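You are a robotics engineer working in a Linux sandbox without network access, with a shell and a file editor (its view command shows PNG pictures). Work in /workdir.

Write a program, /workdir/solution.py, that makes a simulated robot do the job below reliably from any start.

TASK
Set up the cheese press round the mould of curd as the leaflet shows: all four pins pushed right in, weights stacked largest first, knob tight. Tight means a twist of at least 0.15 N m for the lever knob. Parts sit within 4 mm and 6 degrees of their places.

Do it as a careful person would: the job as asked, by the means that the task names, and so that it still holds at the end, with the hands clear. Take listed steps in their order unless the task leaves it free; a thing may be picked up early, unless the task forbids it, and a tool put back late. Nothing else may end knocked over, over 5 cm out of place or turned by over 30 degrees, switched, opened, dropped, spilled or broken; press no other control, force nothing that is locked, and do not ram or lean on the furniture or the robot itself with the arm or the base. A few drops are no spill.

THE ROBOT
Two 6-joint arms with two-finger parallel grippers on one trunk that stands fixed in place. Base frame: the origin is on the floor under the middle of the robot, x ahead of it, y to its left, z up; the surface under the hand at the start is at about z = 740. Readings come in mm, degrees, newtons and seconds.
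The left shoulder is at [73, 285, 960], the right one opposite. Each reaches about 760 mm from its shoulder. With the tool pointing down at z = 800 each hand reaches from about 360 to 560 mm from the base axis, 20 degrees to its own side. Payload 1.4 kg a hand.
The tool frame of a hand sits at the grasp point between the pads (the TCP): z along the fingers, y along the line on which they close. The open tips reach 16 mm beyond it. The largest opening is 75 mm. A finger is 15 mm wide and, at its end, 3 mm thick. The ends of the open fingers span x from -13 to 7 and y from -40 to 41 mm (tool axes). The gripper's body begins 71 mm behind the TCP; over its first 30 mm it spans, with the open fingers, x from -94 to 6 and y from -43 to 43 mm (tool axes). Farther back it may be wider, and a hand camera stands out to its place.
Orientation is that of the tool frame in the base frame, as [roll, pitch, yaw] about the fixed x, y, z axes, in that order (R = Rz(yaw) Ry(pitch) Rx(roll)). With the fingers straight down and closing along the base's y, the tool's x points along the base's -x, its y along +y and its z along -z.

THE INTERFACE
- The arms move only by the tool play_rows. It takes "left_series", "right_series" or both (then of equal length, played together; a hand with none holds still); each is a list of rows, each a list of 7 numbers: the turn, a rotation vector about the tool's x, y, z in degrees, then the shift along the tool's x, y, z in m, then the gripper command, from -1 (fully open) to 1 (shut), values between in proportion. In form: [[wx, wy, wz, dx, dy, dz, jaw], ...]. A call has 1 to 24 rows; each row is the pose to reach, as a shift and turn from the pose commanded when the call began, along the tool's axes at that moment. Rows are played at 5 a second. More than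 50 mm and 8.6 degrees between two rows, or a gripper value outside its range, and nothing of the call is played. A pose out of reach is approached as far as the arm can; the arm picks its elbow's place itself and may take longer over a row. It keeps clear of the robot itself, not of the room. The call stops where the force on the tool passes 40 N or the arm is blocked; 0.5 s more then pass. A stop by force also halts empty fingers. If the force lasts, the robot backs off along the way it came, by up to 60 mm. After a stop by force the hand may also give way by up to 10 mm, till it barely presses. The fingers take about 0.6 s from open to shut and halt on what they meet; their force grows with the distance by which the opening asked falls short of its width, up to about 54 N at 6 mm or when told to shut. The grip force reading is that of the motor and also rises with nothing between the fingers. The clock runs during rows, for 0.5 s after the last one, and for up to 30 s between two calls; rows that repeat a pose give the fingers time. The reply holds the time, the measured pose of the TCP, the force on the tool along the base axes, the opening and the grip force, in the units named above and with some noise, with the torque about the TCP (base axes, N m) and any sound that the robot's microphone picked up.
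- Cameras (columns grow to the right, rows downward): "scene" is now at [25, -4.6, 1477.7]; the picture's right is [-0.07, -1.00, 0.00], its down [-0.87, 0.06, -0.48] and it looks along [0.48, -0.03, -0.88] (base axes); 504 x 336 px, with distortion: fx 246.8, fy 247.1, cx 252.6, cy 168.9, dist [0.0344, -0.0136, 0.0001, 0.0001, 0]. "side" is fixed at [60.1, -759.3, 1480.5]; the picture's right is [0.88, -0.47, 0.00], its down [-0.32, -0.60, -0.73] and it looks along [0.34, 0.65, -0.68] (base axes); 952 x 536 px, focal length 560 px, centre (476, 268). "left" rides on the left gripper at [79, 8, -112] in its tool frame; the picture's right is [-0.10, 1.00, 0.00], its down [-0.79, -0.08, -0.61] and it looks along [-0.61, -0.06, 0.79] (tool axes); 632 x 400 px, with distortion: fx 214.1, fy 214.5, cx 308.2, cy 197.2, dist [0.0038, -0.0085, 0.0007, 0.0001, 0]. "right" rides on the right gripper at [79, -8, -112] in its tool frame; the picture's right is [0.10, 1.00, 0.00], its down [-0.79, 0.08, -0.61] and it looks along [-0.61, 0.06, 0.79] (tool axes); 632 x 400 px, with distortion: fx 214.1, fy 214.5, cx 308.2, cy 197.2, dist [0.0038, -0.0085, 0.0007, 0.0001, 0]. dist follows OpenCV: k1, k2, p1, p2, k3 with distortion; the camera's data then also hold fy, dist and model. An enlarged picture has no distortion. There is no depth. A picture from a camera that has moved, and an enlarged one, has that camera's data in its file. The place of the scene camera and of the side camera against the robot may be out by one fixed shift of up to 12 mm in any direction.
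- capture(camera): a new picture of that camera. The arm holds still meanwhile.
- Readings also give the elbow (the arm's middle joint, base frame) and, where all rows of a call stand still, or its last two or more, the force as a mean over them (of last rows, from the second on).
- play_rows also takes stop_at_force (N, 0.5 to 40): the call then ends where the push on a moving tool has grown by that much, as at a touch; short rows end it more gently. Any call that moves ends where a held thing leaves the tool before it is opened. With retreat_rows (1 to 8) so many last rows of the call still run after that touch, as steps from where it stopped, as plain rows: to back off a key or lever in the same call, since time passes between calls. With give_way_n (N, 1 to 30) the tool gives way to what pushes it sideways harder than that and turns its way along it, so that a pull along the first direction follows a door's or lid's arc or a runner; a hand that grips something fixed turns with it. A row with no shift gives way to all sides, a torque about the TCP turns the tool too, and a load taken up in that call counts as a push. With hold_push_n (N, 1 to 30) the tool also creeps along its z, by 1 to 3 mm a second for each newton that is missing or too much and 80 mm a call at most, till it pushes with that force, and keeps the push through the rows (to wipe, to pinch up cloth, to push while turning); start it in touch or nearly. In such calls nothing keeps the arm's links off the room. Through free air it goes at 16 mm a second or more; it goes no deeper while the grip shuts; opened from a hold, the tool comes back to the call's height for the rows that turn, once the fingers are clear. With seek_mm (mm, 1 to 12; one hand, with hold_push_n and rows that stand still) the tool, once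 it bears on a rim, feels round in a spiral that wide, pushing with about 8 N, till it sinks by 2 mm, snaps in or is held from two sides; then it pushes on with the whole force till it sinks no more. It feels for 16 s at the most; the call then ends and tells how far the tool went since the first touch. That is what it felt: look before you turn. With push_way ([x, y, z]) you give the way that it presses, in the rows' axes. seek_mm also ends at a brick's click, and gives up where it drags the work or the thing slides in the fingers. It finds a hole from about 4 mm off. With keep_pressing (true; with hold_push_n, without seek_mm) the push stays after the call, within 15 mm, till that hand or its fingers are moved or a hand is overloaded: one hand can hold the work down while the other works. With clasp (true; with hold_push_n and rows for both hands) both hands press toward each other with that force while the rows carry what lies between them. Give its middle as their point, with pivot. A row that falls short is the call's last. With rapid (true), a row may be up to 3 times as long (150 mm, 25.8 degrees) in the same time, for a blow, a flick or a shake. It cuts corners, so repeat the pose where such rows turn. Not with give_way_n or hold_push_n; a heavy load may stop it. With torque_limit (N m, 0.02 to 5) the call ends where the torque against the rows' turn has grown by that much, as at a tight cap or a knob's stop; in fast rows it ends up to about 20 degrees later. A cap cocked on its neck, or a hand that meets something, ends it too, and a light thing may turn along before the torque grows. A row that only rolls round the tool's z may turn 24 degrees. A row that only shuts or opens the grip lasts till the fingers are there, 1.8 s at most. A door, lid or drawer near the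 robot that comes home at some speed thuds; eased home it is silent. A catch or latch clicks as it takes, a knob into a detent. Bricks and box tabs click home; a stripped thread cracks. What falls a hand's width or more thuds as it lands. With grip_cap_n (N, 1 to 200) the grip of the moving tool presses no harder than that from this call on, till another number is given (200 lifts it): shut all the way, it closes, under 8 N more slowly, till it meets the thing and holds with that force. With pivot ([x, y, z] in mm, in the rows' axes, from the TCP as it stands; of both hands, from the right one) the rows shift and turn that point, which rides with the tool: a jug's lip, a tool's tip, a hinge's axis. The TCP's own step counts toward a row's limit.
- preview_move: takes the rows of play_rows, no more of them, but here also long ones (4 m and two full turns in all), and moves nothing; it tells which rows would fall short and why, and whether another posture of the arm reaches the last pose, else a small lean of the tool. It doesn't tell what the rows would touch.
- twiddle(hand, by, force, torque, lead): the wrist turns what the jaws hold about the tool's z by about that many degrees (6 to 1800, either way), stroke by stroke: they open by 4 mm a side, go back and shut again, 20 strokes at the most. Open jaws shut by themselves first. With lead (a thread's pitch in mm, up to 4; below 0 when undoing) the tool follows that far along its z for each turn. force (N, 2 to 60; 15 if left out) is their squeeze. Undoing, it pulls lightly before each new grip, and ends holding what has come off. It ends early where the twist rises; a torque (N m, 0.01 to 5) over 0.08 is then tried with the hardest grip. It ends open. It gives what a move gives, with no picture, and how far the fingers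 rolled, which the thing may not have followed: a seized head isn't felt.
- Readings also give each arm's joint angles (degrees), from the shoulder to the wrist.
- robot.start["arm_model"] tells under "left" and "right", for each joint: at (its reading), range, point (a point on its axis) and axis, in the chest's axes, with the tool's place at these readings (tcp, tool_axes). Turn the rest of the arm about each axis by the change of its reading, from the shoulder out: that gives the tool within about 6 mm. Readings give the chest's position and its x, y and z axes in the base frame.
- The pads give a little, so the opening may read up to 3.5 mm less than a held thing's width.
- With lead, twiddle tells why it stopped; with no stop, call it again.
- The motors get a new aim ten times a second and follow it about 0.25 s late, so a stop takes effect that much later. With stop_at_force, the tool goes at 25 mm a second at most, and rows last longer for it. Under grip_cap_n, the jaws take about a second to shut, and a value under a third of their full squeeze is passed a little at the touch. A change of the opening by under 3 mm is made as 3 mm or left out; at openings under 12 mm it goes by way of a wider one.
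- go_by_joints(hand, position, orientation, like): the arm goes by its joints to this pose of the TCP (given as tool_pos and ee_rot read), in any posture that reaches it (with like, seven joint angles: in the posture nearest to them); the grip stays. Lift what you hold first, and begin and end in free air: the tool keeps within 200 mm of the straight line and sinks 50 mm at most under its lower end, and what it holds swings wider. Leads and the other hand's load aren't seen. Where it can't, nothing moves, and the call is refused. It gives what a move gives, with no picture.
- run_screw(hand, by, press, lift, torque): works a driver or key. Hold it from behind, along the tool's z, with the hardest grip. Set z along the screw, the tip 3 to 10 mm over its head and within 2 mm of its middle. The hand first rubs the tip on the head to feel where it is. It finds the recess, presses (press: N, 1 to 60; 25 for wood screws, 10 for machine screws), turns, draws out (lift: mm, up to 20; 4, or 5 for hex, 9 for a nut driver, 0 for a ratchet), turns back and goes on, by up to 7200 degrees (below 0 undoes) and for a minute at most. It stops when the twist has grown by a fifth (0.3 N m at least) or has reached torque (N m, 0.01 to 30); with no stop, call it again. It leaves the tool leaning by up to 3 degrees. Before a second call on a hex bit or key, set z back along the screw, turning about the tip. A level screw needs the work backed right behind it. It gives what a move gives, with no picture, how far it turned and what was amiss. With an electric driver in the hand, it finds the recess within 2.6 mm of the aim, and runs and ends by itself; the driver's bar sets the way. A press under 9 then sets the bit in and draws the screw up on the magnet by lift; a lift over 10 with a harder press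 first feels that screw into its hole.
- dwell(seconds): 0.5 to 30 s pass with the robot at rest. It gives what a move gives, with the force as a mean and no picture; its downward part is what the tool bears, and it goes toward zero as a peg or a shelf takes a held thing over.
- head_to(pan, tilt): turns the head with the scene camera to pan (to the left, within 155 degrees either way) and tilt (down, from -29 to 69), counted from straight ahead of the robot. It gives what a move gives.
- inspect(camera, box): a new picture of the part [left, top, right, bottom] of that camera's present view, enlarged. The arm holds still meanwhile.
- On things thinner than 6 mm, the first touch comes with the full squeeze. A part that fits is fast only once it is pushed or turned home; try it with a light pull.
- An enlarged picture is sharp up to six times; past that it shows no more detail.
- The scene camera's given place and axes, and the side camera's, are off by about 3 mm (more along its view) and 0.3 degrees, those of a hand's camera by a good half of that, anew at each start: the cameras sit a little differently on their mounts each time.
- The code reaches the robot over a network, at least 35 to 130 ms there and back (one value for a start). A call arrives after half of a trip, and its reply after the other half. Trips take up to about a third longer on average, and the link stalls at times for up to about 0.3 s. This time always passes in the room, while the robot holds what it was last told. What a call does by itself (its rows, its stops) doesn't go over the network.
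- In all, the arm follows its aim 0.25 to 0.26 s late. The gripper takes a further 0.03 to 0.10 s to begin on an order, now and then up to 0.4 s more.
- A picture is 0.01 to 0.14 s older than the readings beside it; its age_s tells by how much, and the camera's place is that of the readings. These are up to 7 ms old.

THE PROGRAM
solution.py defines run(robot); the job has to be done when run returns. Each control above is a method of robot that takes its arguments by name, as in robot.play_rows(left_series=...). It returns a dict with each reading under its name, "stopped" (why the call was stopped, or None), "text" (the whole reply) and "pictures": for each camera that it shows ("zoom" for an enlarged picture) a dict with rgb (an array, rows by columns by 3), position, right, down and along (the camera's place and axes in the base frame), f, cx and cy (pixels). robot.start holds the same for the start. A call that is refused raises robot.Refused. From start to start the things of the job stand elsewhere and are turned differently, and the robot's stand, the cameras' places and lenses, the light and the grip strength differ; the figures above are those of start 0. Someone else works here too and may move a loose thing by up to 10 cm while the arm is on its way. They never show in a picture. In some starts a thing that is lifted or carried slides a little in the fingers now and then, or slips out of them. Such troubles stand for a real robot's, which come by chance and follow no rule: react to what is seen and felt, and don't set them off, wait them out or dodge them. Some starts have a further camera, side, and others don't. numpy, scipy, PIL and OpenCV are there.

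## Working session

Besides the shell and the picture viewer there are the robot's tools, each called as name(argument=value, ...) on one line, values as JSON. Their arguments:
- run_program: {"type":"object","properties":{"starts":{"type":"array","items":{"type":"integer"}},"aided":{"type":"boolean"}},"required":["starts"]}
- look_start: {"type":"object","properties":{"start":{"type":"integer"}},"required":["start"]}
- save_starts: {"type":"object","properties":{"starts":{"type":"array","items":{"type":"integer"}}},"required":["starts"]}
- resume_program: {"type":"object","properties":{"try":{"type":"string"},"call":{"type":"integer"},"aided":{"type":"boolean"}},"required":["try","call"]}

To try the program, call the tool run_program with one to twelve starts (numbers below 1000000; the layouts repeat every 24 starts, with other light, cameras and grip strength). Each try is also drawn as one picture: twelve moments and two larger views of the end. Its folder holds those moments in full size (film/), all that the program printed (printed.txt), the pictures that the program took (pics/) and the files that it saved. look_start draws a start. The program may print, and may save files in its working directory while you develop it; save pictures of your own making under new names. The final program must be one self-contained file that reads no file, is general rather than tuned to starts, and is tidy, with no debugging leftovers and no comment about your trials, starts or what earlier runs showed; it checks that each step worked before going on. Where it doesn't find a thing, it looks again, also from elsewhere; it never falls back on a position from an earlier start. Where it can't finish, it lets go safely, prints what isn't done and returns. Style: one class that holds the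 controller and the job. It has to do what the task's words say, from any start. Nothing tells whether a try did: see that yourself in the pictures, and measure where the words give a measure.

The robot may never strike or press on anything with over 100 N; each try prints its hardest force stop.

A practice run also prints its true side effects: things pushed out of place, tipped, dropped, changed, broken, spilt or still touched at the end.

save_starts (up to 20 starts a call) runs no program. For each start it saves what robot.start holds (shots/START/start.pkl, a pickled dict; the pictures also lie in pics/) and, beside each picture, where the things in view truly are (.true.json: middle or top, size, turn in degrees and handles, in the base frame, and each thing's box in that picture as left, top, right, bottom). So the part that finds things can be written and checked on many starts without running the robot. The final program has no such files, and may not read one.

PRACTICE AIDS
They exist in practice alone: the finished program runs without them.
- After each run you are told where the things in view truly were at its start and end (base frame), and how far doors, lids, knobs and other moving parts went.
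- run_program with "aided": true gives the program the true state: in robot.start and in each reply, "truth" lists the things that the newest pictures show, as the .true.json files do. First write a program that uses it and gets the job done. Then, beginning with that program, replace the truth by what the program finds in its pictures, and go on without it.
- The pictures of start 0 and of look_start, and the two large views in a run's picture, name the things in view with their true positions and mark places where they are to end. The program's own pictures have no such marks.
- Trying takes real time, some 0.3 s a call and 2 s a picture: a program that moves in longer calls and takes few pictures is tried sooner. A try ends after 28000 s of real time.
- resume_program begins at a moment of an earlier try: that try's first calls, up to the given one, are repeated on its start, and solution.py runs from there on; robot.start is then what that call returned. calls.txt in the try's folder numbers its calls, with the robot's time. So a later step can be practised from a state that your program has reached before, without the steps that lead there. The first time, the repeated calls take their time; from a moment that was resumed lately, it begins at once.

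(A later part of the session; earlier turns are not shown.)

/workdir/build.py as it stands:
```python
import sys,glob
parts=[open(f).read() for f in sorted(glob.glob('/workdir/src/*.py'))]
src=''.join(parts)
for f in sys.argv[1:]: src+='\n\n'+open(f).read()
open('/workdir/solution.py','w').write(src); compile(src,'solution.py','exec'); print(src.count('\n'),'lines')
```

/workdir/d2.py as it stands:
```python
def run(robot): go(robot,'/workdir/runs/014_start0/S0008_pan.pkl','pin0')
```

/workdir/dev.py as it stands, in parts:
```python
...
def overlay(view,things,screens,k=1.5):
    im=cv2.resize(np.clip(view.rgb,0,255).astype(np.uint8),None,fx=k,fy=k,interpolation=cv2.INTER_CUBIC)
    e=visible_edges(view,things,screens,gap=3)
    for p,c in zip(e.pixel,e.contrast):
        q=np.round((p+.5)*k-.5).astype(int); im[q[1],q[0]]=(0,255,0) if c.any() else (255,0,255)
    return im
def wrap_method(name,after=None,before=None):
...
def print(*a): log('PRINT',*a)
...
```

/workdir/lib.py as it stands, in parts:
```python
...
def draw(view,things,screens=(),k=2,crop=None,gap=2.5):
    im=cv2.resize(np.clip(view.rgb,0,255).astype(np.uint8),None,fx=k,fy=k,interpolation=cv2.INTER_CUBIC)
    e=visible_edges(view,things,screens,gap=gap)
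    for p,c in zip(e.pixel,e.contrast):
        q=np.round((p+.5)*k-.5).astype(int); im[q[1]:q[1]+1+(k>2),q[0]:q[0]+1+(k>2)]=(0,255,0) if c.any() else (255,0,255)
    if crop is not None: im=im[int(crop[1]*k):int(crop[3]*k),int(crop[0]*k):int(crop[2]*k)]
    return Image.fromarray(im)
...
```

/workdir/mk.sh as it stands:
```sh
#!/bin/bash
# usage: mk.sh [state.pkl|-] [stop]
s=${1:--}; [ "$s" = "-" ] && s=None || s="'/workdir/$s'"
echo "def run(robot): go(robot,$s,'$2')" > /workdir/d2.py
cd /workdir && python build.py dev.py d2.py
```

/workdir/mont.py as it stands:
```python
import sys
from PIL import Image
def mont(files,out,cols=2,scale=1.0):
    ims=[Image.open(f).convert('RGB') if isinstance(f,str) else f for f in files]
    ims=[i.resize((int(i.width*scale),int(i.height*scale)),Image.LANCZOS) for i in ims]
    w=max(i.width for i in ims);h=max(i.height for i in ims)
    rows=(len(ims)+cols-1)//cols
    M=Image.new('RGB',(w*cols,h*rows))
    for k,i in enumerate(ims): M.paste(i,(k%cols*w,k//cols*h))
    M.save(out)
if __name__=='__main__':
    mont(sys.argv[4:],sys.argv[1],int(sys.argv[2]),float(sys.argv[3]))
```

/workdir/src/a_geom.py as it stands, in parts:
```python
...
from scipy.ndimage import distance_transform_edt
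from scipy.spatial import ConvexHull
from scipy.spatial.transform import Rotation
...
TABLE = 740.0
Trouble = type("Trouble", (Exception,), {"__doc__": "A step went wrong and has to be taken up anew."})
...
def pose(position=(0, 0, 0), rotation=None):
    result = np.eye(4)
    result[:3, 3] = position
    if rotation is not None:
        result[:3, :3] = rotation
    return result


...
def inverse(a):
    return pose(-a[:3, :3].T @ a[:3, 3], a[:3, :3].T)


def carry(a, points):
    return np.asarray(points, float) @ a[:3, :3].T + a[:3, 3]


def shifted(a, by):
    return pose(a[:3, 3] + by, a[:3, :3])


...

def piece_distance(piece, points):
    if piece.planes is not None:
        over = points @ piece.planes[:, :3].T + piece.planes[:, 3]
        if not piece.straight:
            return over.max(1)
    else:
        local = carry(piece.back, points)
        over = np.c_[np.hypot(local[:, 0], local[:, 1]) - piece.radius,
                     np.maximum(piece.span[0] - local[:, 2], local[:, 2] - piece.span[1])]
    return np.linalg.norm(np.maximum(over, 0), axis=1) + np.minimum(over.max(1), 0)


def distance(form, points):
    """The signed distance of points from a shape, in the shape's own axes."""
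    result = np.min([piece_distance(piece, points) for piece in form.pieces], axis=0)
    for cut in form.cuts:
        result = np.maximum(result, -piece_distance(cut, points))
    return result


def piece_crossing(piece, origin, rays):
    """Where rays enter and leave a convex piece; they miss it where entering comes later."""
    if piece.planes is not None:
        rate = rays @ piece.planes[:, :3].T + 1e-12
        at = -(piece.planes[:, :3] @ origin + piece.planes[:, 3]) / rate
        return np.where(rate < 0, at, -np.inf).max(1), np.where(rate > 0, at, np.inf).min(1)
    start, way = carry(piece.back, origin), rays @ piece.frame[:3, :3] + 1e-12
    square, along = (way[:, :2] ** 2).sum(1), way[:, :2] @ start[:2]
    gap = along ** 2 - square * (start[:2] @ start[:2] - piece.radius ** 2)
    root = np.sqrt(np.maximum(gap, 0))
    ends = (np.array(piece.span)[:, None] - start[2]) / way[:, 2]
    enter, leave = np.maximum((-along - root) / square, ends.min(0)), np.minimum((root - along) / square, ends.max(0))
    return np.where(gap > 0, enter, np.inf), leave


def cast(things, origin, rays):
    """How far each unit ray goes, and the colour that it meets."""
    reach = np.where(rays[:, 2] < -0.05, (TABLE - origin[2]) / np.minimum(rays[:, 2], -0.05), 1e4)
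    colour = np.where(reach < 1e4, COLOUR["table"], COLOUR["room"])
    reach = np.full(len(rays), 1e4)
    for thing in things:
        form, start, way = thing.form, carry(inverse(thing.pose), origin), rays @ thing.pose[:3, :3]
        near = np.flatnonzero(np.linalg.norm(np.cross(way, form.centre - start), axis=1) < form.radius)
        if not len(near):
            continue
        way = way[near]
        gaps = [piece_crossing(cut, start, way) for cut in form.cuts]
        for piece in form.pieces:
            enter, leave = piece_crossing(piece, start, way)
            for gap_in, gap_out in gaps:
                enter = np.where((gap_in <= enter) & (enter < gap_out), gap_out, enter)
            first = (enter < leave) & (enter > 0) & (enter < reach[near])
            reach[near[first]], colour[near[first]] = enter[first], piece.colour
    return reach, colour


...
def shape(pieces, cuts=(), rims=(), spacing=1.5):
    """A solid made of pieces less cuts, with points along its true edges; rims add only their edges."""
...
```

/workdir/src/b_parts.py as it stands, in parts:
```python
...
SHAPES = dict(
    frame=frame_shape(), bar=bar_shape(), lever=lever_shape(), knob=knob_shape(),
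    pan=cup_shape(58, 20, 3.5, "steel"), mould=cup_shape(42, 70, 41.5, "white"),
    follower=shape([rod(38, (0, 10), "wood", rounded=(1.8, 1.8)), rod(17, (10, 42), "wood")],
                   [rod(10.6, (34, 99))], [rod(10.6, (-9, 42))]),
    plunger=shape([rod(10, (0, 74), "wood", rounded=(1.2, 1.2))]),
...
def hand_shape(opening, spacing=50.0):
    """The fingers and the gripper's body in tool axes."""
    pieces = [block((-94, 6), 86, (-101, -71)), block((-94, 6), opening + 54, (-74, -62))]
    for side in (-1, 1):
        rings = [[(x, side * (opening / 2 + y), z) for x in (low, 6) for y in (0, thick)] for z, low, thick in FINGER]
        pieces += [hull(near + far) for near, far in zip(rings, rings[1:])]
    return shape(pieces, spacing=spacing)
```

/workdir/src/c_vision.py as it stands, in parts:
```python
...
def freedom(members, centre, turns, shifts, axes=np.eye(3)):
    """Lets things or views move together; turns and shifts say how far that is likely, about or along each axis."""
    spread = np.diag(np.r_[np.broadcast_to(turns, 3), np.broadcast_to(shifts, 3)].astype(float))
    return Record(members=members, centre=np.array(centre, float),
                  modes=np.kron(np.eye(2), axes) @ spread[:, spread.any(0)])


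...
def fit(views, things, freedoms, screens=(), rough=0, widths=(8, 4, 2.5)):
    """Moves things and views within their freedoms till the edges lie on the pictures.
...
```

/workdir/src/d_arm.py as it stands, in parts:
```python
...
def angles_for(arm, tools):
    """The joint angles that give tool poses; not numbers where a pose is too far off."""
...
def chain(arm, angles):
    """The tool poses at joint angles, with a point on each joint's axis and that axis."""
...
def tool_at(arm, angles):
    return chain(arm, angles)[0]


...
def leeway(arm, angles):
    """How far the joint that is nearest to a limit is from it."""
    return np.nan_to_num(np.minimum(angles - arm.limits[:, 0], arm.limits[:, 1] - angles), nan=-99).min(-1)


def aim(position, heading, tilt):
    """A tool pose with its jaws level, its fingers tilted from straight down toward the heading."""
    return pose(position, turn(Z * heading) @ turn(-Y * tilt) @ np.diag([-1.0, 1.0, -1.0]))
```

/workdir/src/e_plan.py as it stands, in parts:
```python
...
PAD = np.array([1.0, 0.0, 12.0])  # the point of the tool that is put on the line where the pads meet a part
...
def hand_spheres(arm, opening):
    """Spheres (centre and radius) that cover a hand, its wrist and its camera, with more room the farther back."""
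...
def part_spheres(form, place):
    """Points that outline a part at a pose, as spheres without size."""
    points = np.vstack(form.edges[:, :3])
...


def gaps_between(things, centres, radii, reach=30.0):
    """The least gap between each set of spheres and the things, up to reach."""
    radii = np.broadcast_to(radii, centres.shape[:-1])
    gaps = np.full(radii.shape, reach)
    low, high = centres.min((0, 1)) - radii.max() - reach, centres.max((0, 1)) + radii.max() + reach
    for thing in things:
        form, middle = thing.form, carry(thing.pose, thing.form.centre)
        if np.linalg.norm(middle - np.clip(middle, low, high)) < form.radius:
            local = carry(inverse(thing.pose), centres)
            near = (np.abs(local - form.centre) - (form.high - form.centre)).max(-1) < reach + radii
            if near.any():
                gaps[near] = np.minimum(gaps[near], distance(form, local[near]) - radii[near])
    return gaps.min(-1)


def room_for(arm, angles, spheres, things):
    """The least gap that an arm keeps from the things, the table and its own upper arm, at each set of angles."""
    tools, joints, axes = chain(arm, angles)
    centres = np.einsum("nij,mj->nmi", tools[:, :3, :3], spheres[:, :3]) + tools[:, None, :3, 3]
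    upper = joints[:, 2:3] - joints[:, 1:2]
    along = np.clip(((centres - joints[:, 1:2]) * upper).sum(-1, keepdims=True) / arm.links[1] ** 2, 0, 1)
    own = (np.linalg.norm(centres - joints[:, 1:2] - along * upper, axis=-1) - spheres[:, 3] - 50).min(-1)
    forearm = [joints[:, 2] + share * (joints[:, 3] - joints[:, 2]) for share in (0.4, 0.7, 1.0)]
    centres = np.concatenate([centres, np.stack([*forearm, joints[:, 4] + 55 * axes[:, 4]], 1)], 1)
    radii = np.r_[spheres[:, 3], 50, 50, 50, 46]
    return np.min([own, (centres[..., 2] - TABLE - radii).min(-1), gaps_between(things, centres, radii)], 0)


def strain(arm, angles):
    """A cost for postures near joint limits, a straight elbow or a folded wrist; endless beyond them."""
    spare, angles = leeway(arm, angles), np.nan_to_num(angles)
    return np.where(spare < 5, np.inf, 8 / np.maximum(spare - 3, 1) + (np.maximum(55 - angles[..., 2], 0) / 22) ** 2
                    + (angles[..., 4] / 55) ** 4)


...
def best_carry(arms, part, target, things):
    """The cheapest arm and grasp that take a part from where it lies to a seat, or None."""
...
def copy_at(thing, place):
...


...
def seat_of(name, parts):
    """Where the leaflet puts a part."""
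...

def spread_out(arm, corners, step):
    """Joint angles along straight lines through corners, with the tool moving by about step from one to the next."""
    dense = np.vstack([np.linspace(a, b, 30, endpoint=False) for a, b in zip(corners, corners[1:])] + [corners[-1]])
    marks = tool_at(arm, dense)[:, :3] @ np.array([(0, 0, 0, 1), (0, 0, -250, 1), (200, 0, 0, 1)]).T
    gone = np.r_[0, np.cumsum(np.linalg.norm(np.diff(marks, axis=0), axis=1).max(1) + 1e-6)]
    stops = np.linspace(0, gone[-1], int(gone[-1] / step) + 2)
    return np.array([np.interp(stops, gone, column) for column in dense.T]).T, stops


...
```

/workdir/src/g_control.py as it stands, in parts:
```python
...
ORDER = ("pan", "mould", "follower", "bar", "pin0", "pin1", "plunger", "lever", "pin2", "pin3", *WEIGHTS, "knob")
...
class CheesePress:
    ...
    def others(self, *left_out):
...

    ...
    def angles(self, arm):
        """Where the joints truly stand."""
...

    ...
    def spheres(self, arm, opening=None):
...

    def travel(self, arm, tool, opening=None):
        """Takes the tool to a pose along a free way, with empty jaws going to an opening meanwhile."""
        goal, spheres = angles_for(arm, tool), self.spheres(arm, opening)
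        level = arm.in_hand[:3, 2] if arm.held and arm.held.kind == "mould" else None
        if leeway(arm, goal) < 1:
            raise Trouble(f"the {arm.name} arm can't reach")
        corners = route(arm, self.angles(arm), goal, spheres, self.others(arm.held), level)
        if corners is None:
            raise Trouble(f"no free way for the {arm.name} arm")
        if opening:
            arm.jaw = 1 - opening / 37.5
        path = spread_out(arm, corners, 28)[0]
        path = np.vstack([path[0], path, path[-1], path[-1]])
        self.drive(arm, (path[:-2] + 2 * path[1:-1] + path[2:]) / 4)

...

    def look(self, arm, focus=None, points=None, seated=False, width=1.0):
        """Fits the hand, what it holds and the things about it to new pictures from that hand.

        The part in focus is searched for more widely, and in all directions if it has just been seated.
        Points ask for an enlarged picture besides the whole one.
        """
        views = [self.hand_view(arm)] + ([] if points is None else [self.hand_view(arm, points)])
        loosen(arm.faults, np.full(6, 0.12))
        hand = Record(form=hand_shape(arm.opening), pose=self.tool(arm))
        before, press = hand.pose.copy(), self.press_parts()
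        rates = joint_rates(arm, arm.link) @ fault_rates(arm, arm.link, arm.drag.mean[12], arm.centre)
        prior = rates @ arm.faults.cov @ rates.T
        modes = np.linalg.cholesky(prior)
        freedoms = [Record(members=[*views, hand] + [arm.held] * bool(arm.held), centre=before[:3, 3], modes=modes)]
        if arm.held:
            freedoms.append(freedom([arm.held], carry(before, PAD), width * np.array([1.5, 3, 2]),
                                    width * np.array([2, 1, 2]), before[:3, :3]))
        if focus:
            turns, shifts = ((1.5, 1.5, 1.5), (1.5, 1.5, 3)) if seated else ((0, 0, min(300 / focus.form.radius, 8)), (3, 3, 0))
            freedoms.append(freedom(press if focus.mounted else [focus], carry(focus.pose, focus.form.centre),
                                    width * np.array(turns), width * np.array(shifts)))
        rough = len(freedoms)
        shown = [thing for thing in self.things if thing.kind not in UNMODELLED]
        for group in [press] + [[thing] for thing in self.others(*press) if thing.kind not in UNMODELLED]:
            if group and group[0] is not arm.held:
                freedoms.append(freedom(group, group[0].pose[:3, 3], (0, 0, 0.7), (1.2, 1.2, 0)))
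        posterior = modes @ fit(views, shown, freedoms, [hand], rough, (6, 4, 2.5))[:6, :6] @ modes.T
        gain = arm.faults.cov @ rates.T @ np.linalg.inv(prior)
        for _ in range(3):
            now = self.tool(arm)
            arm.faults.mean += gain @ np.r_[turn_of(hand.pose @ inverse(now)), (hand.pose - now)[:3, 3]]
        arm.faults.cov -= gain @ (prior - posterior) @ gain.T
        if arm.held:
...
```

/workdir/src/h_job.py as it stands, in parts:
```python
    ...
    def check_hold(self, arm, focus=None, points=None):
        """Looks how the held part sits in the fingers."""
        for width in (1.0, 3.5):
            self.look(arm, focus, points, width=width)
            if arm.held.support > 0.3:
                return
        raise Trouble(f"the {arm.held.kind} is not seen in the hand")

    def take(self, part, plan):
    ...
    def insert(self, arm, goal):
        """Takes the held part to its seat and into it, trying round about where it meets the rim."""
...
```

```bash
cd /workdir && cut -c1-230 runs/016_start0/log.txt
```

```text
[8 0] ==== state pan t 14.2
[10 7] travel left [515. 232. 820.] miss [ 1.8 -0.2  1.2] m 0.00
[11 9] look l hand [-18.5   2.8  -6.5] [ 2.2  3.6 -2.1] focus [7.4 9.5 0. ] [ 0.   0.  -0.1] fram:226/0.71 pan:357/0.03
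[11 10] PRINT the pan was not where it had been; trying again
[12 14] travel left [407. 190. 820.] miss [1.3 0.8 1.4] m 0.00
[13 17] look l hand [ 8.8 -0.4  0.8] [ 0.2 -1.  -2. ] focus [8.8 3.7 0. ] [0.  0.  0.9] fram:301/0.63 leve:125/0.61 bar:126/0.84 pan:442/0.68 moul:299/0.42
[15 19]   settle n=2 [0.4 0.2 0.5] [ 0.3 -0.3  0. ] m 0.00
[16 21] look l hand [-0.6 -0.1  0.1] [-0.   0.1 -0.1] focus [0.  0.1 0. ] [0.  0.  0.1] fram:262/0.60 leve:78/0.62 bar:85/0.77 pan:442/0.64 moul:266/0.54
[17 23]   settle n=1 [ 0.6 -0.7 -0.7] [ 0.  0. -0.] m 0.00
[18 26] gripped pan left opening 1.8 width 3 cost 1.1 tilt 30 q [-13.  27. 115.   9. -15.  23.]
[20 31] look l hand [ 2.2 -0.3  0.9] [-0.  -0.3 -0.1] held [-0.6 -1.   0.4] [-0.4 -0.3  1.3] fram:313/0.68 leve:110/0.63 bar:134/0.87 pan:404/0.62 moul:286/0.51
[22 58] travel left [406.  -1. 825.] miss [ 0.4  0.6 -1.2] m 0.13
[23 60] look l hand [ 2.3  0.2 -1.9] [ 0.5 -0.5 -0.1] held [0.  0.  0.5] [-0.1 -0.   0.4] focus [-3.   2.3  0. ] [ 0.  0. -0.] fram:261/0.56 leve:332/0.77 bar:350/0.71 pan:321/0.60
[28 68]   settle n=5 [ 0.2 -0.2  0.3] [ 0.  -0.2  0. ] m 0.13
[30 71] Traceback (most recent call last):
  File "solution.py", line 1693, in go
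    job.persist(job.mount,n)
    ~~~~~~~~~~~^^^^^^^^^^^^^
  File "solution.py", line 1613, in persist
    return step(*arguments)
  File "solution.py", line 1600, in mount
    target = self.insert(plan.arm, plan.goal)
  File "solution.py", line 1580, in insert
    target = self.line_up(arm, target, aside, 3 if count < 2 else int(count % 4 == 0))
  File "solution.py", line 1539, in line_up
    self.check_hold(arm, points=np.vstack([points + 30 * way for way in (X, Y, Z, -X, -Y, -Z)]))
    ~~~~~~~~~~~~~~~^^^^^^^^^^^^^^^^^^^^^^^^^^^^^^^^^^^^^^^^^^^^^^^^^^^^^^^^^^^^^^^^^^^^^^^^^^^^^
  File "solution.py", line 1436, in check_hold
    self.look(arm, focus, points, width=width)
    ~~~~~~~~~^^^^^^^^^^^^^^^^^^^^^^^^^^^^^^^^^
  File "solution.py", line 1651, in f
    if after: after(self,r,b,*a,**k)
              ~~~~~^^^^^^^^^^^^^^^^^
  File "solution.py", line 1658, in post_look
    Image.fromarray(np.hstack([overlay(v,shown,[hand]) for v in views])).save('L%04d.jpg'%Spy.n,quality=88)
                    ~~~~~~~~~^^^^^^^^^^^^^^^^^^^^^^^^^^^^^^^^^^^^^^^^^^
    return _nx.concatenate(arrs, 1, dtype=dtype, casting=casting)
           ~~~~~~~~~~~~~~~^^^^^^^^^^^^^^^^^^^^^^^^^^^^^^^^^^^^^^^
ValueError: all the input array dimensions except for the concatenation axis must match exactly, but along dimension 0, the array at index 0 has size 600 and the array at index 1 has size 594
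```

```bash
cd /workdir && sed -i 's/    return im$/    return cv2.resize(im,(948,600))/' dev.py && python mont.py v/a.png 2 0.8 runs/016_start0/L0013.jpg runs/016_start0/L0016.jpg runs/016_start0/L0020.jpg runs/016_start0/L0023.jpg; cat runs/016_start0/calls.txt | tr '\n' ';'
```

```text
1 6.4 s play_rows;2 8.3 s play_rows;3 13.0 s play_rows;4 14.1 s head_to;5 14.1 s capture;6 14.2 s inspect;7 14.2 s inspect;8 14.2 s inspect;9 20.9 s play_rows;10 22.3 s play_rows;11 22.3 s capture;12 28.2 s play_rows;13 28.2 s capture;14 30.6 s play_rows;15 31.8 s play_rows;16 31.8 s capture;17 34.4 s play_rows;18 36.1 s play_rows;19 38.3 s play_rows;20 38.3 s capture;21 53.8 s play_rows;22 55.8 s play_rows;23 55.8 s capture;24 58.2 s play_rows;25 59.4 s play_rows;26 60.5 s play_rows;27 61.7 s play_rows;28 62.9 s play_rows;29 62.9 s capture;30 63.0 s inspect;
```

View /workdir/v/a.png

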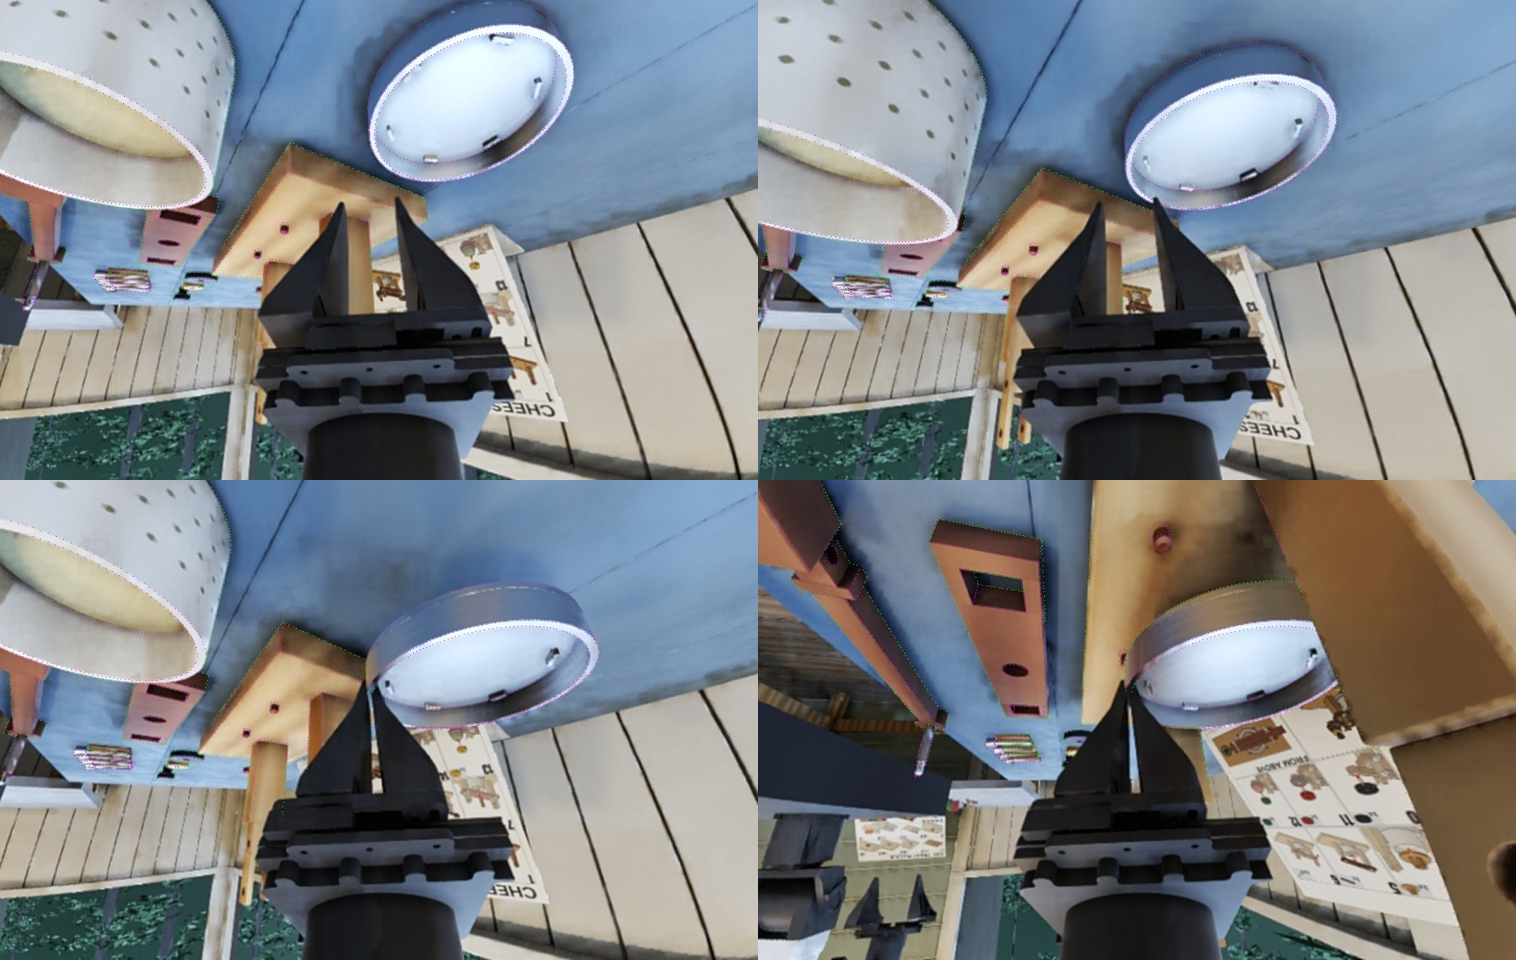

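```bash
cd /workdir && ./mk.sh runs/014_start0/S0008_pan.pkl pin0
```

```text
1699 lines
```

resume_program(try="014_start0", call=8, aided=true)

```text
start 0: the program ran to its end; ended at 84 s after 40 calls; force stops 0; side effects: cheese pan is still touched; picture: runs/017_start0/film.png
truly, at the start (base frame, mm): press frame middle [471.0, -17.0, 850.0], turned -89.0 degrees; whey pan middle [515.0, 291.0, 750.0], turned -121.0 degrees; cheese mould middle [308.0, 165.0, 775.0], turned 63.0 degrees; follower disc middle [348.0, 341.0, 761.0], turned 83.0 degrees; guide bar middle [337.0, -82.0, 749.0], turned -93.0 degrees; plunger rod middle [274.0, 372.0, 777.0], turned -44.0 degrees; press lever middle [236.0, -82.0, 781.0], turned -100.0 degrees; steel pin middle [281.0, -327.0, 749.0], turned -88.0 degrees; steel pin middle [283.0, -369.0, 749.0], turned -88.0 degrees; steel pin middle [285.0, -410.0, 749.0], turned -88.0 degrees; steel pin middle [286.0, -452.0, 749.0], turned -88.0 degrees; black weight middle [399.0, -308.0, 746.0], turned -76.0 degrees; red weight middle [552.0, -390.0, 746.0], turned -73.0 degrees; green weight middle [561.0, -304.0, 746.0], turned -122.0 degrees; yellow weight middle [394.0, -385.0, 746.0], turned -98.0 degrees; lever knob middle [381.0, -446.0, 754.0], turned -92.0 degrees
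truly, at the end (base frame, mm): press frame middle [471.0, -17.0, 850.0], turned -89.0 degrees; whey pan middle [469.0, 11.0, 789.0], turned -148.0 degrees; cheese mould middle [308.0, 165.0, 775.0], turned 63.0 degrees; follower disc middle [348.0, 341.0, 761.0], turned 83.0 degrees; guide bar middle [337.0, -82.0, 749.0], turned -93.0 degrees; plunger rod middle [274.0, 372.0, 777.0], turned -44.0 degrees; press lever middle [236.0, -82.0, 781.0], turned -100.0 degrees; steel pin middle [281.0, -327.0, 749.0], turned -88.0 degrees; steel pin middle [283.0, -369.0, 749.0], turned -88.0 degrees; steel pin middle [285.0, -410.0, 749.0], turned -88.0 degrees; steel pin middle [286.0, -452.0, 749.0], turned -88.0 degrees; black weight middle [399.0, -308.0, 746.0], turned -76.0 degrees; red weight middle [552.0, -390.0, 746.0], turned -73.0 degrees; green weight middle [561.0, -304.0, 746.0], turned -122.0 degrees; yellow weight middle [394.0, -385.0, 746.0], turned -98.0 degrees; lever knob middle [381.0, -446.0, 754.0], turned -92.0 degrees
```

```bash
cd /workdir && tail -n +14 runs/017_start0/log.txt | cut -c1-200
```

```text
[29 64]   settle n=2 [ 0.2 -0.2  0. ] [-0.  -0.1 -0.2] m 0.12
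[31 68] look l hand [-0.1  0.6 -0.2] [0.  0.1 0.1] held [ 0.9 -0.4 -2.7] [ 0.  -0.4 -2.2] fram:472/0.48 leve:331/0.73 bar:332/0.80 pan:787/0.43
[38 79]   settle n=7 [-0.1  0.   0.1] [ 0.  0. -0.] m 0.11
[40 82] look l hand [ 0.3 -0.7 -0.4] [ 0.1  0.1 -0.1] held [-0.3 -0.1 -0.4] [0.1 0.  0.1] fram:356/0.59 leve:331/0.76 bar:352/0.68 pan:808/0.41
[46 91]   settle n=6 [-0.1 -0.1  0.4] [-0.2 -0.2 -0. ] m 0.11
[48 95] Traceback (most recent call last):
  File "solution.py", line 1693, in go
    job.persist(job.mount,n)
    ~~~~~~~~~~~^^^^^^^^^^^^^
  File "solution.py", line 1613, in persist
    return step(*arguments)
  File "solution.py", line 1600, in mount
    target = self.insert(plan.arm, plan.goal)
  File "solution.py", line 1580, in insert
    target = self.line_up(arm, target, aside, 3 if count < 2 else int(count % 4 == 0))
  File "solution.py", line 1539, in line_up
    self.check_hold(arm, points=np.vstack([points + 30 * way for way in (X, Y, Z, -X, -Y, -Z)]))
    ~~~~~~~~~~~~~~~^^^^^^^^^^^^^^^^^^^^^^^^^^^^^^^^^^^^^^^^^^^^^^^^^^^^^^^^^^^^^^^^^^^^^^^^^^^^^
  File "solution.py", line 1436, in check_hold
    self.look(arm, focus, points, width=width)
    ~~~~~~~~~^^^^^^^^^^^^^^^^^^^^^^^^^^^^^^^^^
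  File "solution.py", line 1651, in f
    if after: after(self,r,b,*a,**k)
              ~~~~~^^^^^^^^^^^^^^^^^
  File "solution.py", line 1658, in post_look
    Image.fromarray(np.hstack([overlay(v,shown,[hand]) for v in views])).save('L%04d.jpg'%Spy.n,quality=88)
                               ~~~~~~~^^^^^^^^^^^^^^^^
  File "solution.py", line 1644, in overlay
    q=np.round((p+.5)*k-.5).astype(int); im[q[1],q[0]]=(0,255,0) if c.any() else (255,0,255)
                                         ~~^^^^^^^^^^^
IndexError: index 948 is out of bounds for axis 1 with size 948
```

```bash
cd /workdir && sed -i 's/im\[q\[1\],q\[0\]\]=/im[q[1]:q[1]+1,q[0]:q[0]+1]=/' dev.py && cat > show.py <<'E'
from lib import *
def load(f):
    d=pickle.load(open(f,'rb'))
    for v in d['views']: v.rgb=v.rgb.astype(np.float32)
    for t in d['things']+d['before'][2]: t.form=SHAPES[t.kind]
    d['handthing']=Record(form=hand_shape(d['opening']),pose=d['hand'])
    return d
if __name__=='__main__':
    ims=[]
    for a in sys.argv[2:]:
        n,*c=a.split(':'); d=load('runs/%s/L%04d.pkl'%(glob.glob('runs/%03d_*'%int(sys.argv[1]))[0][5:],int(n)))
        v=d['views'][int(c[0]) if c else -1]
        crop=list(map(int,c[1].split(','))) if len(c)>1 else None
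        k=2 if crop is None else min(int(1300/(crop[2]-crop[0])),5)
        ims.append(draw(v,d['things'],[d['handthing']],k=k,crop=crop,gap=3))
    mont(ims,'v/a.png',1 if len(ims)<3 else 2,1 if len(ims)<3 else .7)
E
python show.py 17 31:0 31:1
```

```text
(no output)
```

View /workdir/v/a.png

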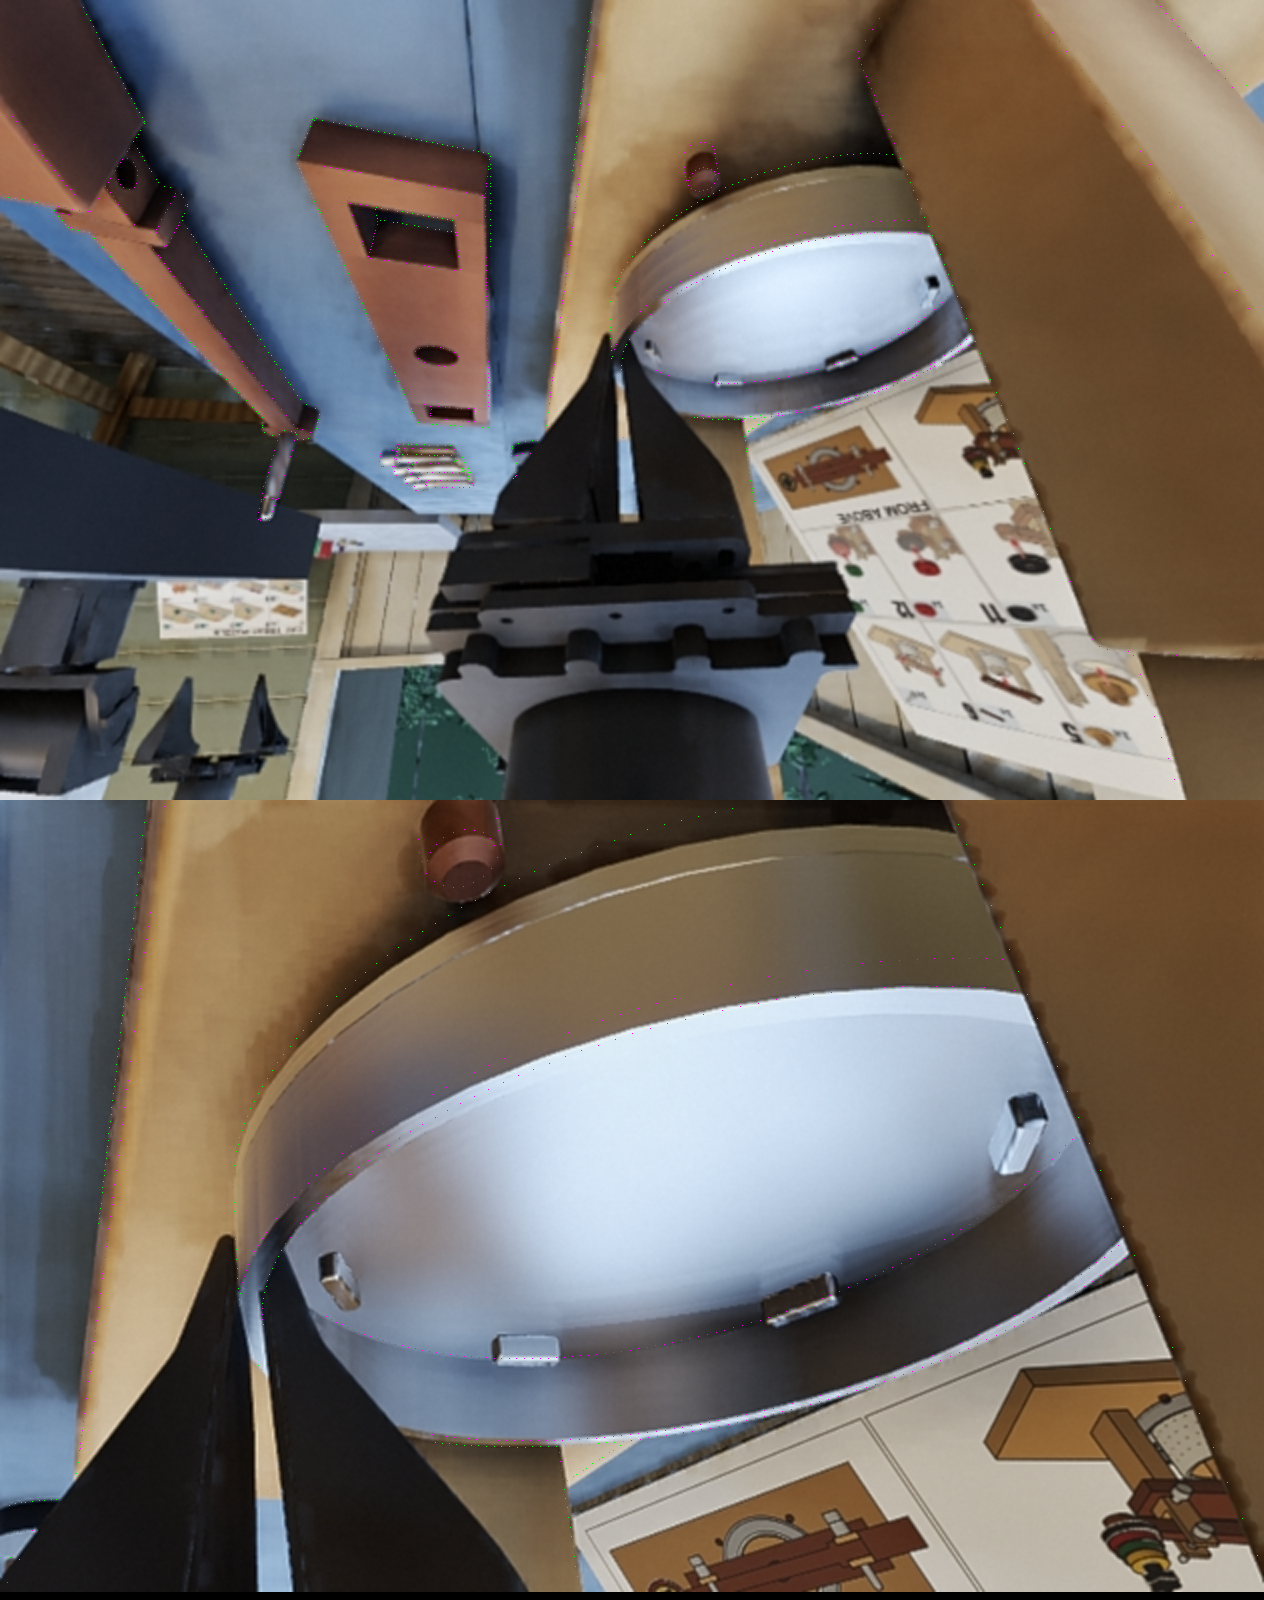

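```bash
cd /workdir && python - <<'E'
s=open('src/e_plan.py').read()
old=s[s.index('def spread_out('):]
new='''def marks(arm, angles):
    """Three points that ride with the tool and tell how far it moves."""
    return tool_at(arm, angles)[..., :3, :] @ np.array([(0, 0, 0, 1), (0, 0, -250, 1), (200, 0, 0, 1)]).T


def spread_out(arm, corners, step):
    """Joint angles along straight lines through corners, with the tool moving by about step from one to the next."""
    dense = np.vstack([np.linspace(a, b, 30, endpoint=False) for a, b in zip(corners, corners[1:])] + [corners[-1]])
    gone = np.r_[0, np.cumsum(np.linalg.norm(np.diff(marks(arm, dense), axis=0), axis=1).max(1) + 1e-6)]
    stops = np.linspace(0, gone[-1], int(gone[-1] / step) + 2)
    return np.array([np.interp(stops, gone, column) for column in dense.T]).T


def route(arm, start, goal, spheres, things, level=None):
    """Corners of a free way between two postures, or None; level is a direction of the tool to keep upward."""
    ends = np.array([start, goal])
    tight = room_for(arm, ends, spheres, things)

    def crowding(angles):
        away = np.linalg.norm(marks(arm, angles)[:, None] - marks(arm, ends), axis=2).max(2)
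        room, wanted = room_for(arm, angles, spheres, things), (tight - 1.5 + 0.15 * away).min(1)
        tipped = level is not None and tool_at(arm, angles)[:, 2, :3] @ level < np.cos(np.radians(15))
        return np.where((room < np.minimum(wanted, 10)) | tipped, np.inf, np.maximum(np.minimum(wanted, 24) - room, 0))

    rng, count = np.random.default_rng(0), 300
    tools = tool_at(arm, start + np.clip(rng.uniform(-1, 2, (count, 1)), 0, 1) * (goal - start))
    rise = rng.uniform(0, 1, (count, 1)) ** 1.5 * np.maximum(1150 - tools[:, 2:3, 3], 80)
    inward = (arm.base - tools[:, :3, 3]) * (1, 1, 0) * rng.uniform(-0.1, 0.45, (count, 1)) * np.minimum(rise / 80, 1)
    back = tools[:, :3, 2] * np.maximum(rng.uniform(-200, 130, (count, 1)), 0)
    tools[:, :3, 3] += rise * (Z + rng.normal(size=(count, 3)) * (0.2, 0.2, 0)) + inward - back
    nodes = angles_for(arm, tools) + rng.normal(size=(count, 6)) * rise / 50 * (level is None)
    nodes = nodes[leeway(arm, nodes) > 3]
    nodes = np.vstack([ends, nodes[crowding(nodes) < 1][:70]]) if len(nodes) else ends
    costs = np.linalg.norm((nodes[:, None] - nodes) * (2, 2, 2, 1, 1, 0.5), axis=2) + 10
    tried = set()
    while len(tried) < 400:
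        before, way = dijkstra(costs, indices=0, return_predecessors=True)[1], [1]
        while way[0] > 0:
            way.insert(0, before[way[0]])
        if way[0] < 0:
            break
        fresh = {(min(pair), max(pair)) for pair in zip(way, way[1:])} - tried
        if not fresh:
            return nodes[way]
        for i, j in fresh:
            costs[i, j] = costs[j, i] = costs[i, j] + 6 * crowding(spread_out(arm, nodes[[i, j]], 22)).max()
        tried |= fresh
    return None
'''
s=s.replace(old,new)
open('src/e_plan.py','w').write(s)
s=open('src/a_geom.py').read()
s=s.replace("from scipy.spatial import ConvexHull","from scipy.sparse.csgraph import dijkstra\nfrom scipy.spatial import ConvexHull")
open('src/a_geom.py','w').write(s)

s=open('src/g_control.py').read()
s=s.replace("path = spread_out(arm, corners, 28)[0]","path = spread_out(arm, corners, 30 if arm.held else 38)")
s=s.replace('''            freedoms.append(freedom([arm.held], carry(before, PAD), width * np.array([1.5, 3, 2]),
                                    width * np.array([2, 1, 2]), before[:3, :3]))
        if focus:''','''            self.follow_slip(arm, views, hand)
        if focus:''')
s=s.replace('''        rough = len(freedoms)
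''','''        rough = len(freedoms)
        if arm.held:
            freedoms.append(freedom([arm.held], carry(before, PAD), 0.5, 0.5))
''')
s=s.replace('''    def look(''','''    def follow_slip(self, arm, views, hand):
        """Moves the held part in the fingers if the pictures show it clearly better elsewhere."""
        part, best = arm.held, None
        for spread in (0, 1, 3):
            trial = copy_at(part, part.pose)
            loose = freedom([trial], carry(hand.pose, PAD), 0.7 + spread * np.array([1, 3, 1.5]),
                            0.7 + spread * np.array([2, 0.5, 2]), hand.pose[:3, :3])
            fit(views[:1], [trial], [loose], [hand, *self.others(part)], bool(spread), (4, 2.5))
            if not best or trial.support > best.support + 0.1:
                best = trial
            if best.support > 0.6:
                break
        part.pose = best.pose

    def look(''')
open('src/g_control.py','w').write(s)
s=open('src/h_job.py').read()
s=s.replace('''        for width in (1.0, 3.5):
            self.look(arm, focus, points, width=width)
            if arm.held.support > 0.3:
                return
        raise Trouble(f"the {arm.held.kind} is not seen in the hand")
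''','''        self.look(arm, focus, points)
        if arm.held.support < 0.25:
            raise Trouble(f"the {arm.held.kind} is not seen in the hand")
''')
open('src/h_job.py','w').write(s)
E
cat > t19.py <<'E'
from lib import *
import time,cProfile,pstats
n,d=pickle.load(open('runs/014_start0/S0008_pan.pkl','rb')); P=d['parts']; arms=d['arms']; fx=d['fixtures']
oth=lambda *l:[t for t in [*P.values(),*fx] if not any(t is o for o in l)]
def go():
  for name in ORDER[:4]+ORDER[6:8]+ORDER[10:]:
    b=P[name]; tg=seat_of(name,P); t=time.time(); p=best_carry(arms,b,tg,oth(b)); t1=time.time()
    if not p: print(name,'none'); b.pose=tg.goals[0]; continue
    a=p.arm; q0=angles_for(a,aim((60,a.side*560,980),a.side*90,10)); q1=angles_for(a,shifted(b.pose@p.grasp,Z*55)); q2=angles_for(a,shifted(p.goal@p.grasp,-tg.way*(tg.depth+25)))
    h=hand_spheres(a,p.opening); r1=route(a,q0,q1,h,oth()); t2=time.time()
    r2=route(a,q1,q2,np.vstack([h,part_spheres(b.form,inverse(p.grasp))]),oth(b),inverse(p.grasp)[:3,2] if name=='mould' else None); t3=time.time()
    b.pose=p.goal; r3=route(a,q2,q0,h,oth()); t4=time.time()
    print(name,'%.1f %.1f %.1f %.1f'%(t1-t,t2-t1,t3-t2,t4-t3),[r is not None and (len(r),len(spread_out(a,r,35))) for r in(r1,r2,r3)])
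cProfile.run('go()','/tmp/p'); pstats.Stats('/tmp/p').sort_stats('tottime').print_stats(6)
E
OMP_NUM_THREADS=1 python t19.py | cut -c1-150
```

```text
pan 1.0 0.1 3.4 1.5 [(2, 21), (4, 21), (3, 28)]
mould 0.8 3.5 2.0 2.5 [(3, 32), (4, 9), (3, 27)]
follower 0.3 0.0 2.0 1.4 [(2, 14), (3, 21), (3, 27)]
bar 0.3 1.6 0.5 0.0 [(3, 28), (3, 13), (2, 26)]
plunger 0.1 0.0 0.3 0.2 [(2, 14), (3, 15), (3, 25)]
lever 0.1 0.1 0.3 0.0 [(3, 27), (3, 13), (2, 25)]
black 0.2 0.0 0.4 0.0 [(2, 16), (3, 12), (2, 22)]
red 0.2 0.0 0.5 0.0 [(2, 19), (3, 13), (2, 22)]
green 0.2 0.0 0.3 0.0 [(2, 20), (3, 13), (2, 22)]
yellow 0.2 0.0 0.4 0.0 [(2, 14), (3, 14), (2, 22)]
knob 0.1 0.0 0.2 0.0 [(2, 13), (3, 15), (2, 22)]
Sun Dec 27 18:58:24 2026    /tmp/p

         7375590 function calls (7373810 primitive calls) in 25.213 seconds

   Ordered by: internal time
   List reduced from 271 to 6 due to restriction <6>

   ncalls  tottime  percall  cumtime  percall filename:lineno(function)
   225173    8.887    0.000    8.887    0.000 {method 'reduce' of 'numpy.ufunc' objects}
     2337    2.209    0.001   16.385    0.007 <string>:32(gaps_between)
    90937    1.914    0.000    1.955    0.000 <string>:53(carry)
    49025    1.626    0.000    6.843    0.000 <string>:120(piece_distance)
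     2337    1.339    0.001    1.339    0.001 {built-in method numpy._core._multiarray_umath.c_einsum}
     9186    0.817    0.000    3.282    0.000 <string>:50(chain)
```

```bash
cd /workdir && python - <<'E'
s=open('src/a_geom.py').read()
old=s[s.index('def piece_distance('):s.index('def distance(')]
new='''def piece_distance(piece, points):
    if piece.planes is not None:
        over = piece.planes[:, :3] @ points.T + piece.planes[:, 3:]
        if not piece.straight:
            return over.max(0)
    else:
        x, y, z = piece.back[:3, :3] @ points.T + piece.back[:3, 3:]
        over = np.array([np.sqrt(x * x + y * y) - piece.radius, np.maximum(piece.span[0] - z, z - piece.span[1])])
    return np.sqrt((np.maximum(over, 0) ** 2).sum(0)) + np.minimum(over.max(0), 0)


'''
s=s.replace(old,new)
s=s.replace('''        rate = rays @ piece.planes[:, :3].T + 1e-12
        at = -(piece.planes[:, :3] @ origin + piece.planes[:, 3]) / rate
        return np.where(rate < 0, at, -np.inf).max(1), np.where(rate > 0, at, np.inf).min(1)
    start, way = carry(piece.back, origin), rays @ piece.frame[:3, :3] + 1e-12
    square, along = (way[:, :2] ** 2).sum(1), way[:, :2] @ start[:2]
''','''        rate = piece.planes[:, :3] @ rays.T + 1e-12
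        at = -(piece.planes @ np.r_[origin, 1])[:, None] / rate
        return np.where(rate < 0, at, -np.inf).max(0), np.where(rate > 0, at, np.inf).min(0)
    start, way = carry(piece.back, origin), piece.back[:3, :3] @ rays.T + 1e-12
    square, along = (way[:2] ** 2).sum(0), start[:2] @ way[:2]
''').replace("- start[2]) / way[:, 2]","- start[2]) / way[2]")
s=s.replace("near = np.flatnonzero(np.linalg.norm(np.cross(way, form.centre - start), axis=1) < form.radius)",
 "toward = form.centre - start\n        near = np.flatnonzero(toward @ toward - (way @ toward) ** 2 < form.radius ** 2)")
open('src/a_geom.py','w').write(s)
s=open('src/e_plan.py').read()
old=s[s.index('def gaps_between('):s.index('def strain(')]
new='''def gaps_between(things, centres, radii, reach=30.0):
    """The least gap between each set of spheres and the things, up to reach."""
    points, radii = centres.reshape(-1, 3).T.copy(), np.broadcast_to(radii, centres.shape[:-1]).ravel()
    gaps, low, high = np.full(len(radii), reach), points.min(1), points.max(1)
    for thing in things:
        form, middle, back = thing.form, carry(thing.pose, thing.form.centre), inverse(thing.pose)
        if np.linalg.norm(middle - np.clip(middle, low, high)) < form.radius + radii.max() + reach:
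            local = back[:3, :3] @ points + back[:3, 3:]
            outside = np.maximum(form.low[:, None] - local, local - form.high[:, None]).max(0)
            near = np.flatnonzero(outside - radii < gaps)
            if len(near):
                gaps[near] = np.minimum(gaps[near], distance(form, local[:, near].T) - radii[near])
    return gaps.reshape(centres.shape[:-1]).min(-1)


def room_for(arm, angles, spheres, things):
    """The least gap that an arm keeps from the things, the table and its own upper arm, at each set of angles."""
    tools, joints, axes = chain(arm, angles)
    centres = tools[:, :3, :3] @ spheres[:, :3].T + tools[:, :3, 3:]
    upper, offsets = joints[:, 2] - joints[:, 1], centres - joints[:, 1, :, None]
    along = np.clip(upper[:, None] @ offsets / arm.links[1] ** 2, 0, 1)
    own = (np.linalg.norm(offsets - along * upper[..., None], axis=1) - spheres[:, 3] - 50).min(1)
    forearm = [joints[:, 2] + share * (joints[:, 3] - joints[:, 2]) for share in (0.4, 0.7, 1.0)]
    centres = np.concatenate([centres, np.stack([*forearm, joints[:, 4] + 55 * axes[:, 4]], 2)], 2).swapaxes(1, 2)
    radii = np.r_[spheres[:, 3], 50, 50, 50, 46]
    return np.min([own, (centres[..., 2] - TABLE - radii).min(1), gaps_between(things, centres, radii)], 0)


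'''
s=s.replace(old,new)
open('src/e_plan.py','w').write(s)
E
OMP_NUM_THREADS=1 python t19.py | cut -c1-150; ./mk.sh runs/014_start0/S0008_pan.pkl pin0
```

```text
pan 0.4 0.0 2.0 1.2 [(2, 21), (4, 21), (3, 28)]
mould 0.3 1.4 1.1 1.4 [(3, 32), (4, 9), (3, 27)]
follower 0.1 0.0 1.1 1.1 [(2, 14), (3, 21), (3, 27)]
bar 0.1 1.3 0.4 0.0 [(3, 28), (3, 13), (2, 26)]
plunger 0.1 0.0 0.3 0.2 [(2, 14), (3, 15), (3, 25)]
lever 0.1 0.1 0.2 0.0 [(3, 27), (3, 13), (2, 25)]
black 0.1 0.0 0.3 0.0 [(2, 16), (3, 12), (2, 22)]
red 0.1 0.0 0.4 0.0 [(2, 19), (3, 13), (2, 22)]
green 0.1 0.0 0.2 0.0 [(2, 20), (3, 13), (2, 22)]
yellow 0.1 0.0 0.3 0.0 [(2, 14), (3, 14), (2, 22)]
knob 0.0 0.0 0.2 0.0 [(2, 13), (3, 15), (2, 22)]
Sun Dec 27 18:58:59 2026    /tmp/p

         6845583 function calls (6843803 primitive calls) in 15.048 seconds

   Ordered by: internal time
   List reduced from 270 to 6 due to restriction <6>

   ncalls  tottime  percall  cumtime  percall filename:lineno(function)
    49006    1.910    0.000    2.437    0.000 <string>:120(piece_distance)
     2337    1.757    0.001    6.718    0.003 <string>:32(gaps_between)
   240679    1.092    0.000    1.092    0.000 {method 'reduce' of 'numpy.ufunc' objects}
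     9186    1.036    0.000    4.088    0.000 <string>:50(chain)


1724 lines
```

resume_program(try="014_start0", call=8, aided=true)

```text
start 0: the program ran to its end; ended at 462 s after 288 calls; force stops 1, the hardest at 40 N; side effects: cheese guide is still touched; picture: runs/018_start0/film.png
truly, at the start (base frame, mm): press frame middle [471.0, -17.0, 850.0], turned -89.0 degrees; whey pan middle [515.0, 291.0, 750.0], turned -121.0 degrees; cheese mould middle [308.0, 165.0, 775.0], turned 63.0 degrees; follower disc middle [348.0, 341.0, 761.0], turned 83.0 degrees; guide bar middle [337.0, -82.0, 749.0], turned -93.0 degrees; plunger rod middle [274.0, 372.0, 777.0], turned -44.0 degrees; press lever middle [236.0, -82.0, 781.0], turned -100.0 degrees; steel pin middle [281.0, -327.0, 749.0], turned -88.0 degrees; steel pin middle [283.0, -369.0, 749.0], turned -88.0 degrees; steel pin middle [285.0, -410.0, 749.0], turned -88.0 degrees; steel pin middle [286.0, -452.0, 749.0], turned -88.0 degrees; black weight middle [399.0, -308.0, 746.0], turned -76.0 degrees; red weight middle [552.0, -390.0, 746.0], turned -73.0 degrees; green weight middle [561.0, -304.0, 746.0], turned -122.0 degrees; yellow weight middle [394.0, -385.0, 746.0], turned -98.0 degrees; lever knob middle [381.0, -446.0, 754.0], turned -92.0 degrees
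truly, at the end (base frame, mm): press frame middle [469.0, -15.0, 850.0], turned -90.0 degrees; whey pan middle [471.0, 15.0, 780.0], turned -151.0 degrees; cheese mould middle [470.0, 15.0, 809.0], turned 47.0 degrees; follower disc middle [469.0, 15.0, 835.0], turned 143.0 degrees; guide bar middle [470.0, 14.0, 969.0], turned -90.0 degrees; plunger rod middle [274.0, 372.0, 777.0], turned -44.0 degrees; press lever middle [236.0, -82.0, 781.0], turned -100.0 degrees; steel pin middle [281.0, -327.0, 749.0], turned -88.0 degrees; steel pin middle [283.0, -369.0, 749.0], turned -88.0 degrees; steel pin middle [285.0, -410.0, 749.0], turned -88.0 degrees; steel pin middle [286.0, -452.0, 749.0], turned -88.0 degrees; black weight middle [399.0, -308.0, 746.0], turned -76.0 degrees; red weight middle [552.0, -390.0, 746.0], turned -73.0 degrees; green weight middle [561.0, -304.0, 746.0], turned -122.0 degrees; yellow weight middle [394.0, -385.0, 746.0], turned -98.0 degrees; lever knob middle [381.0, -446.0, 754.0], turned -92.0 degrees
```

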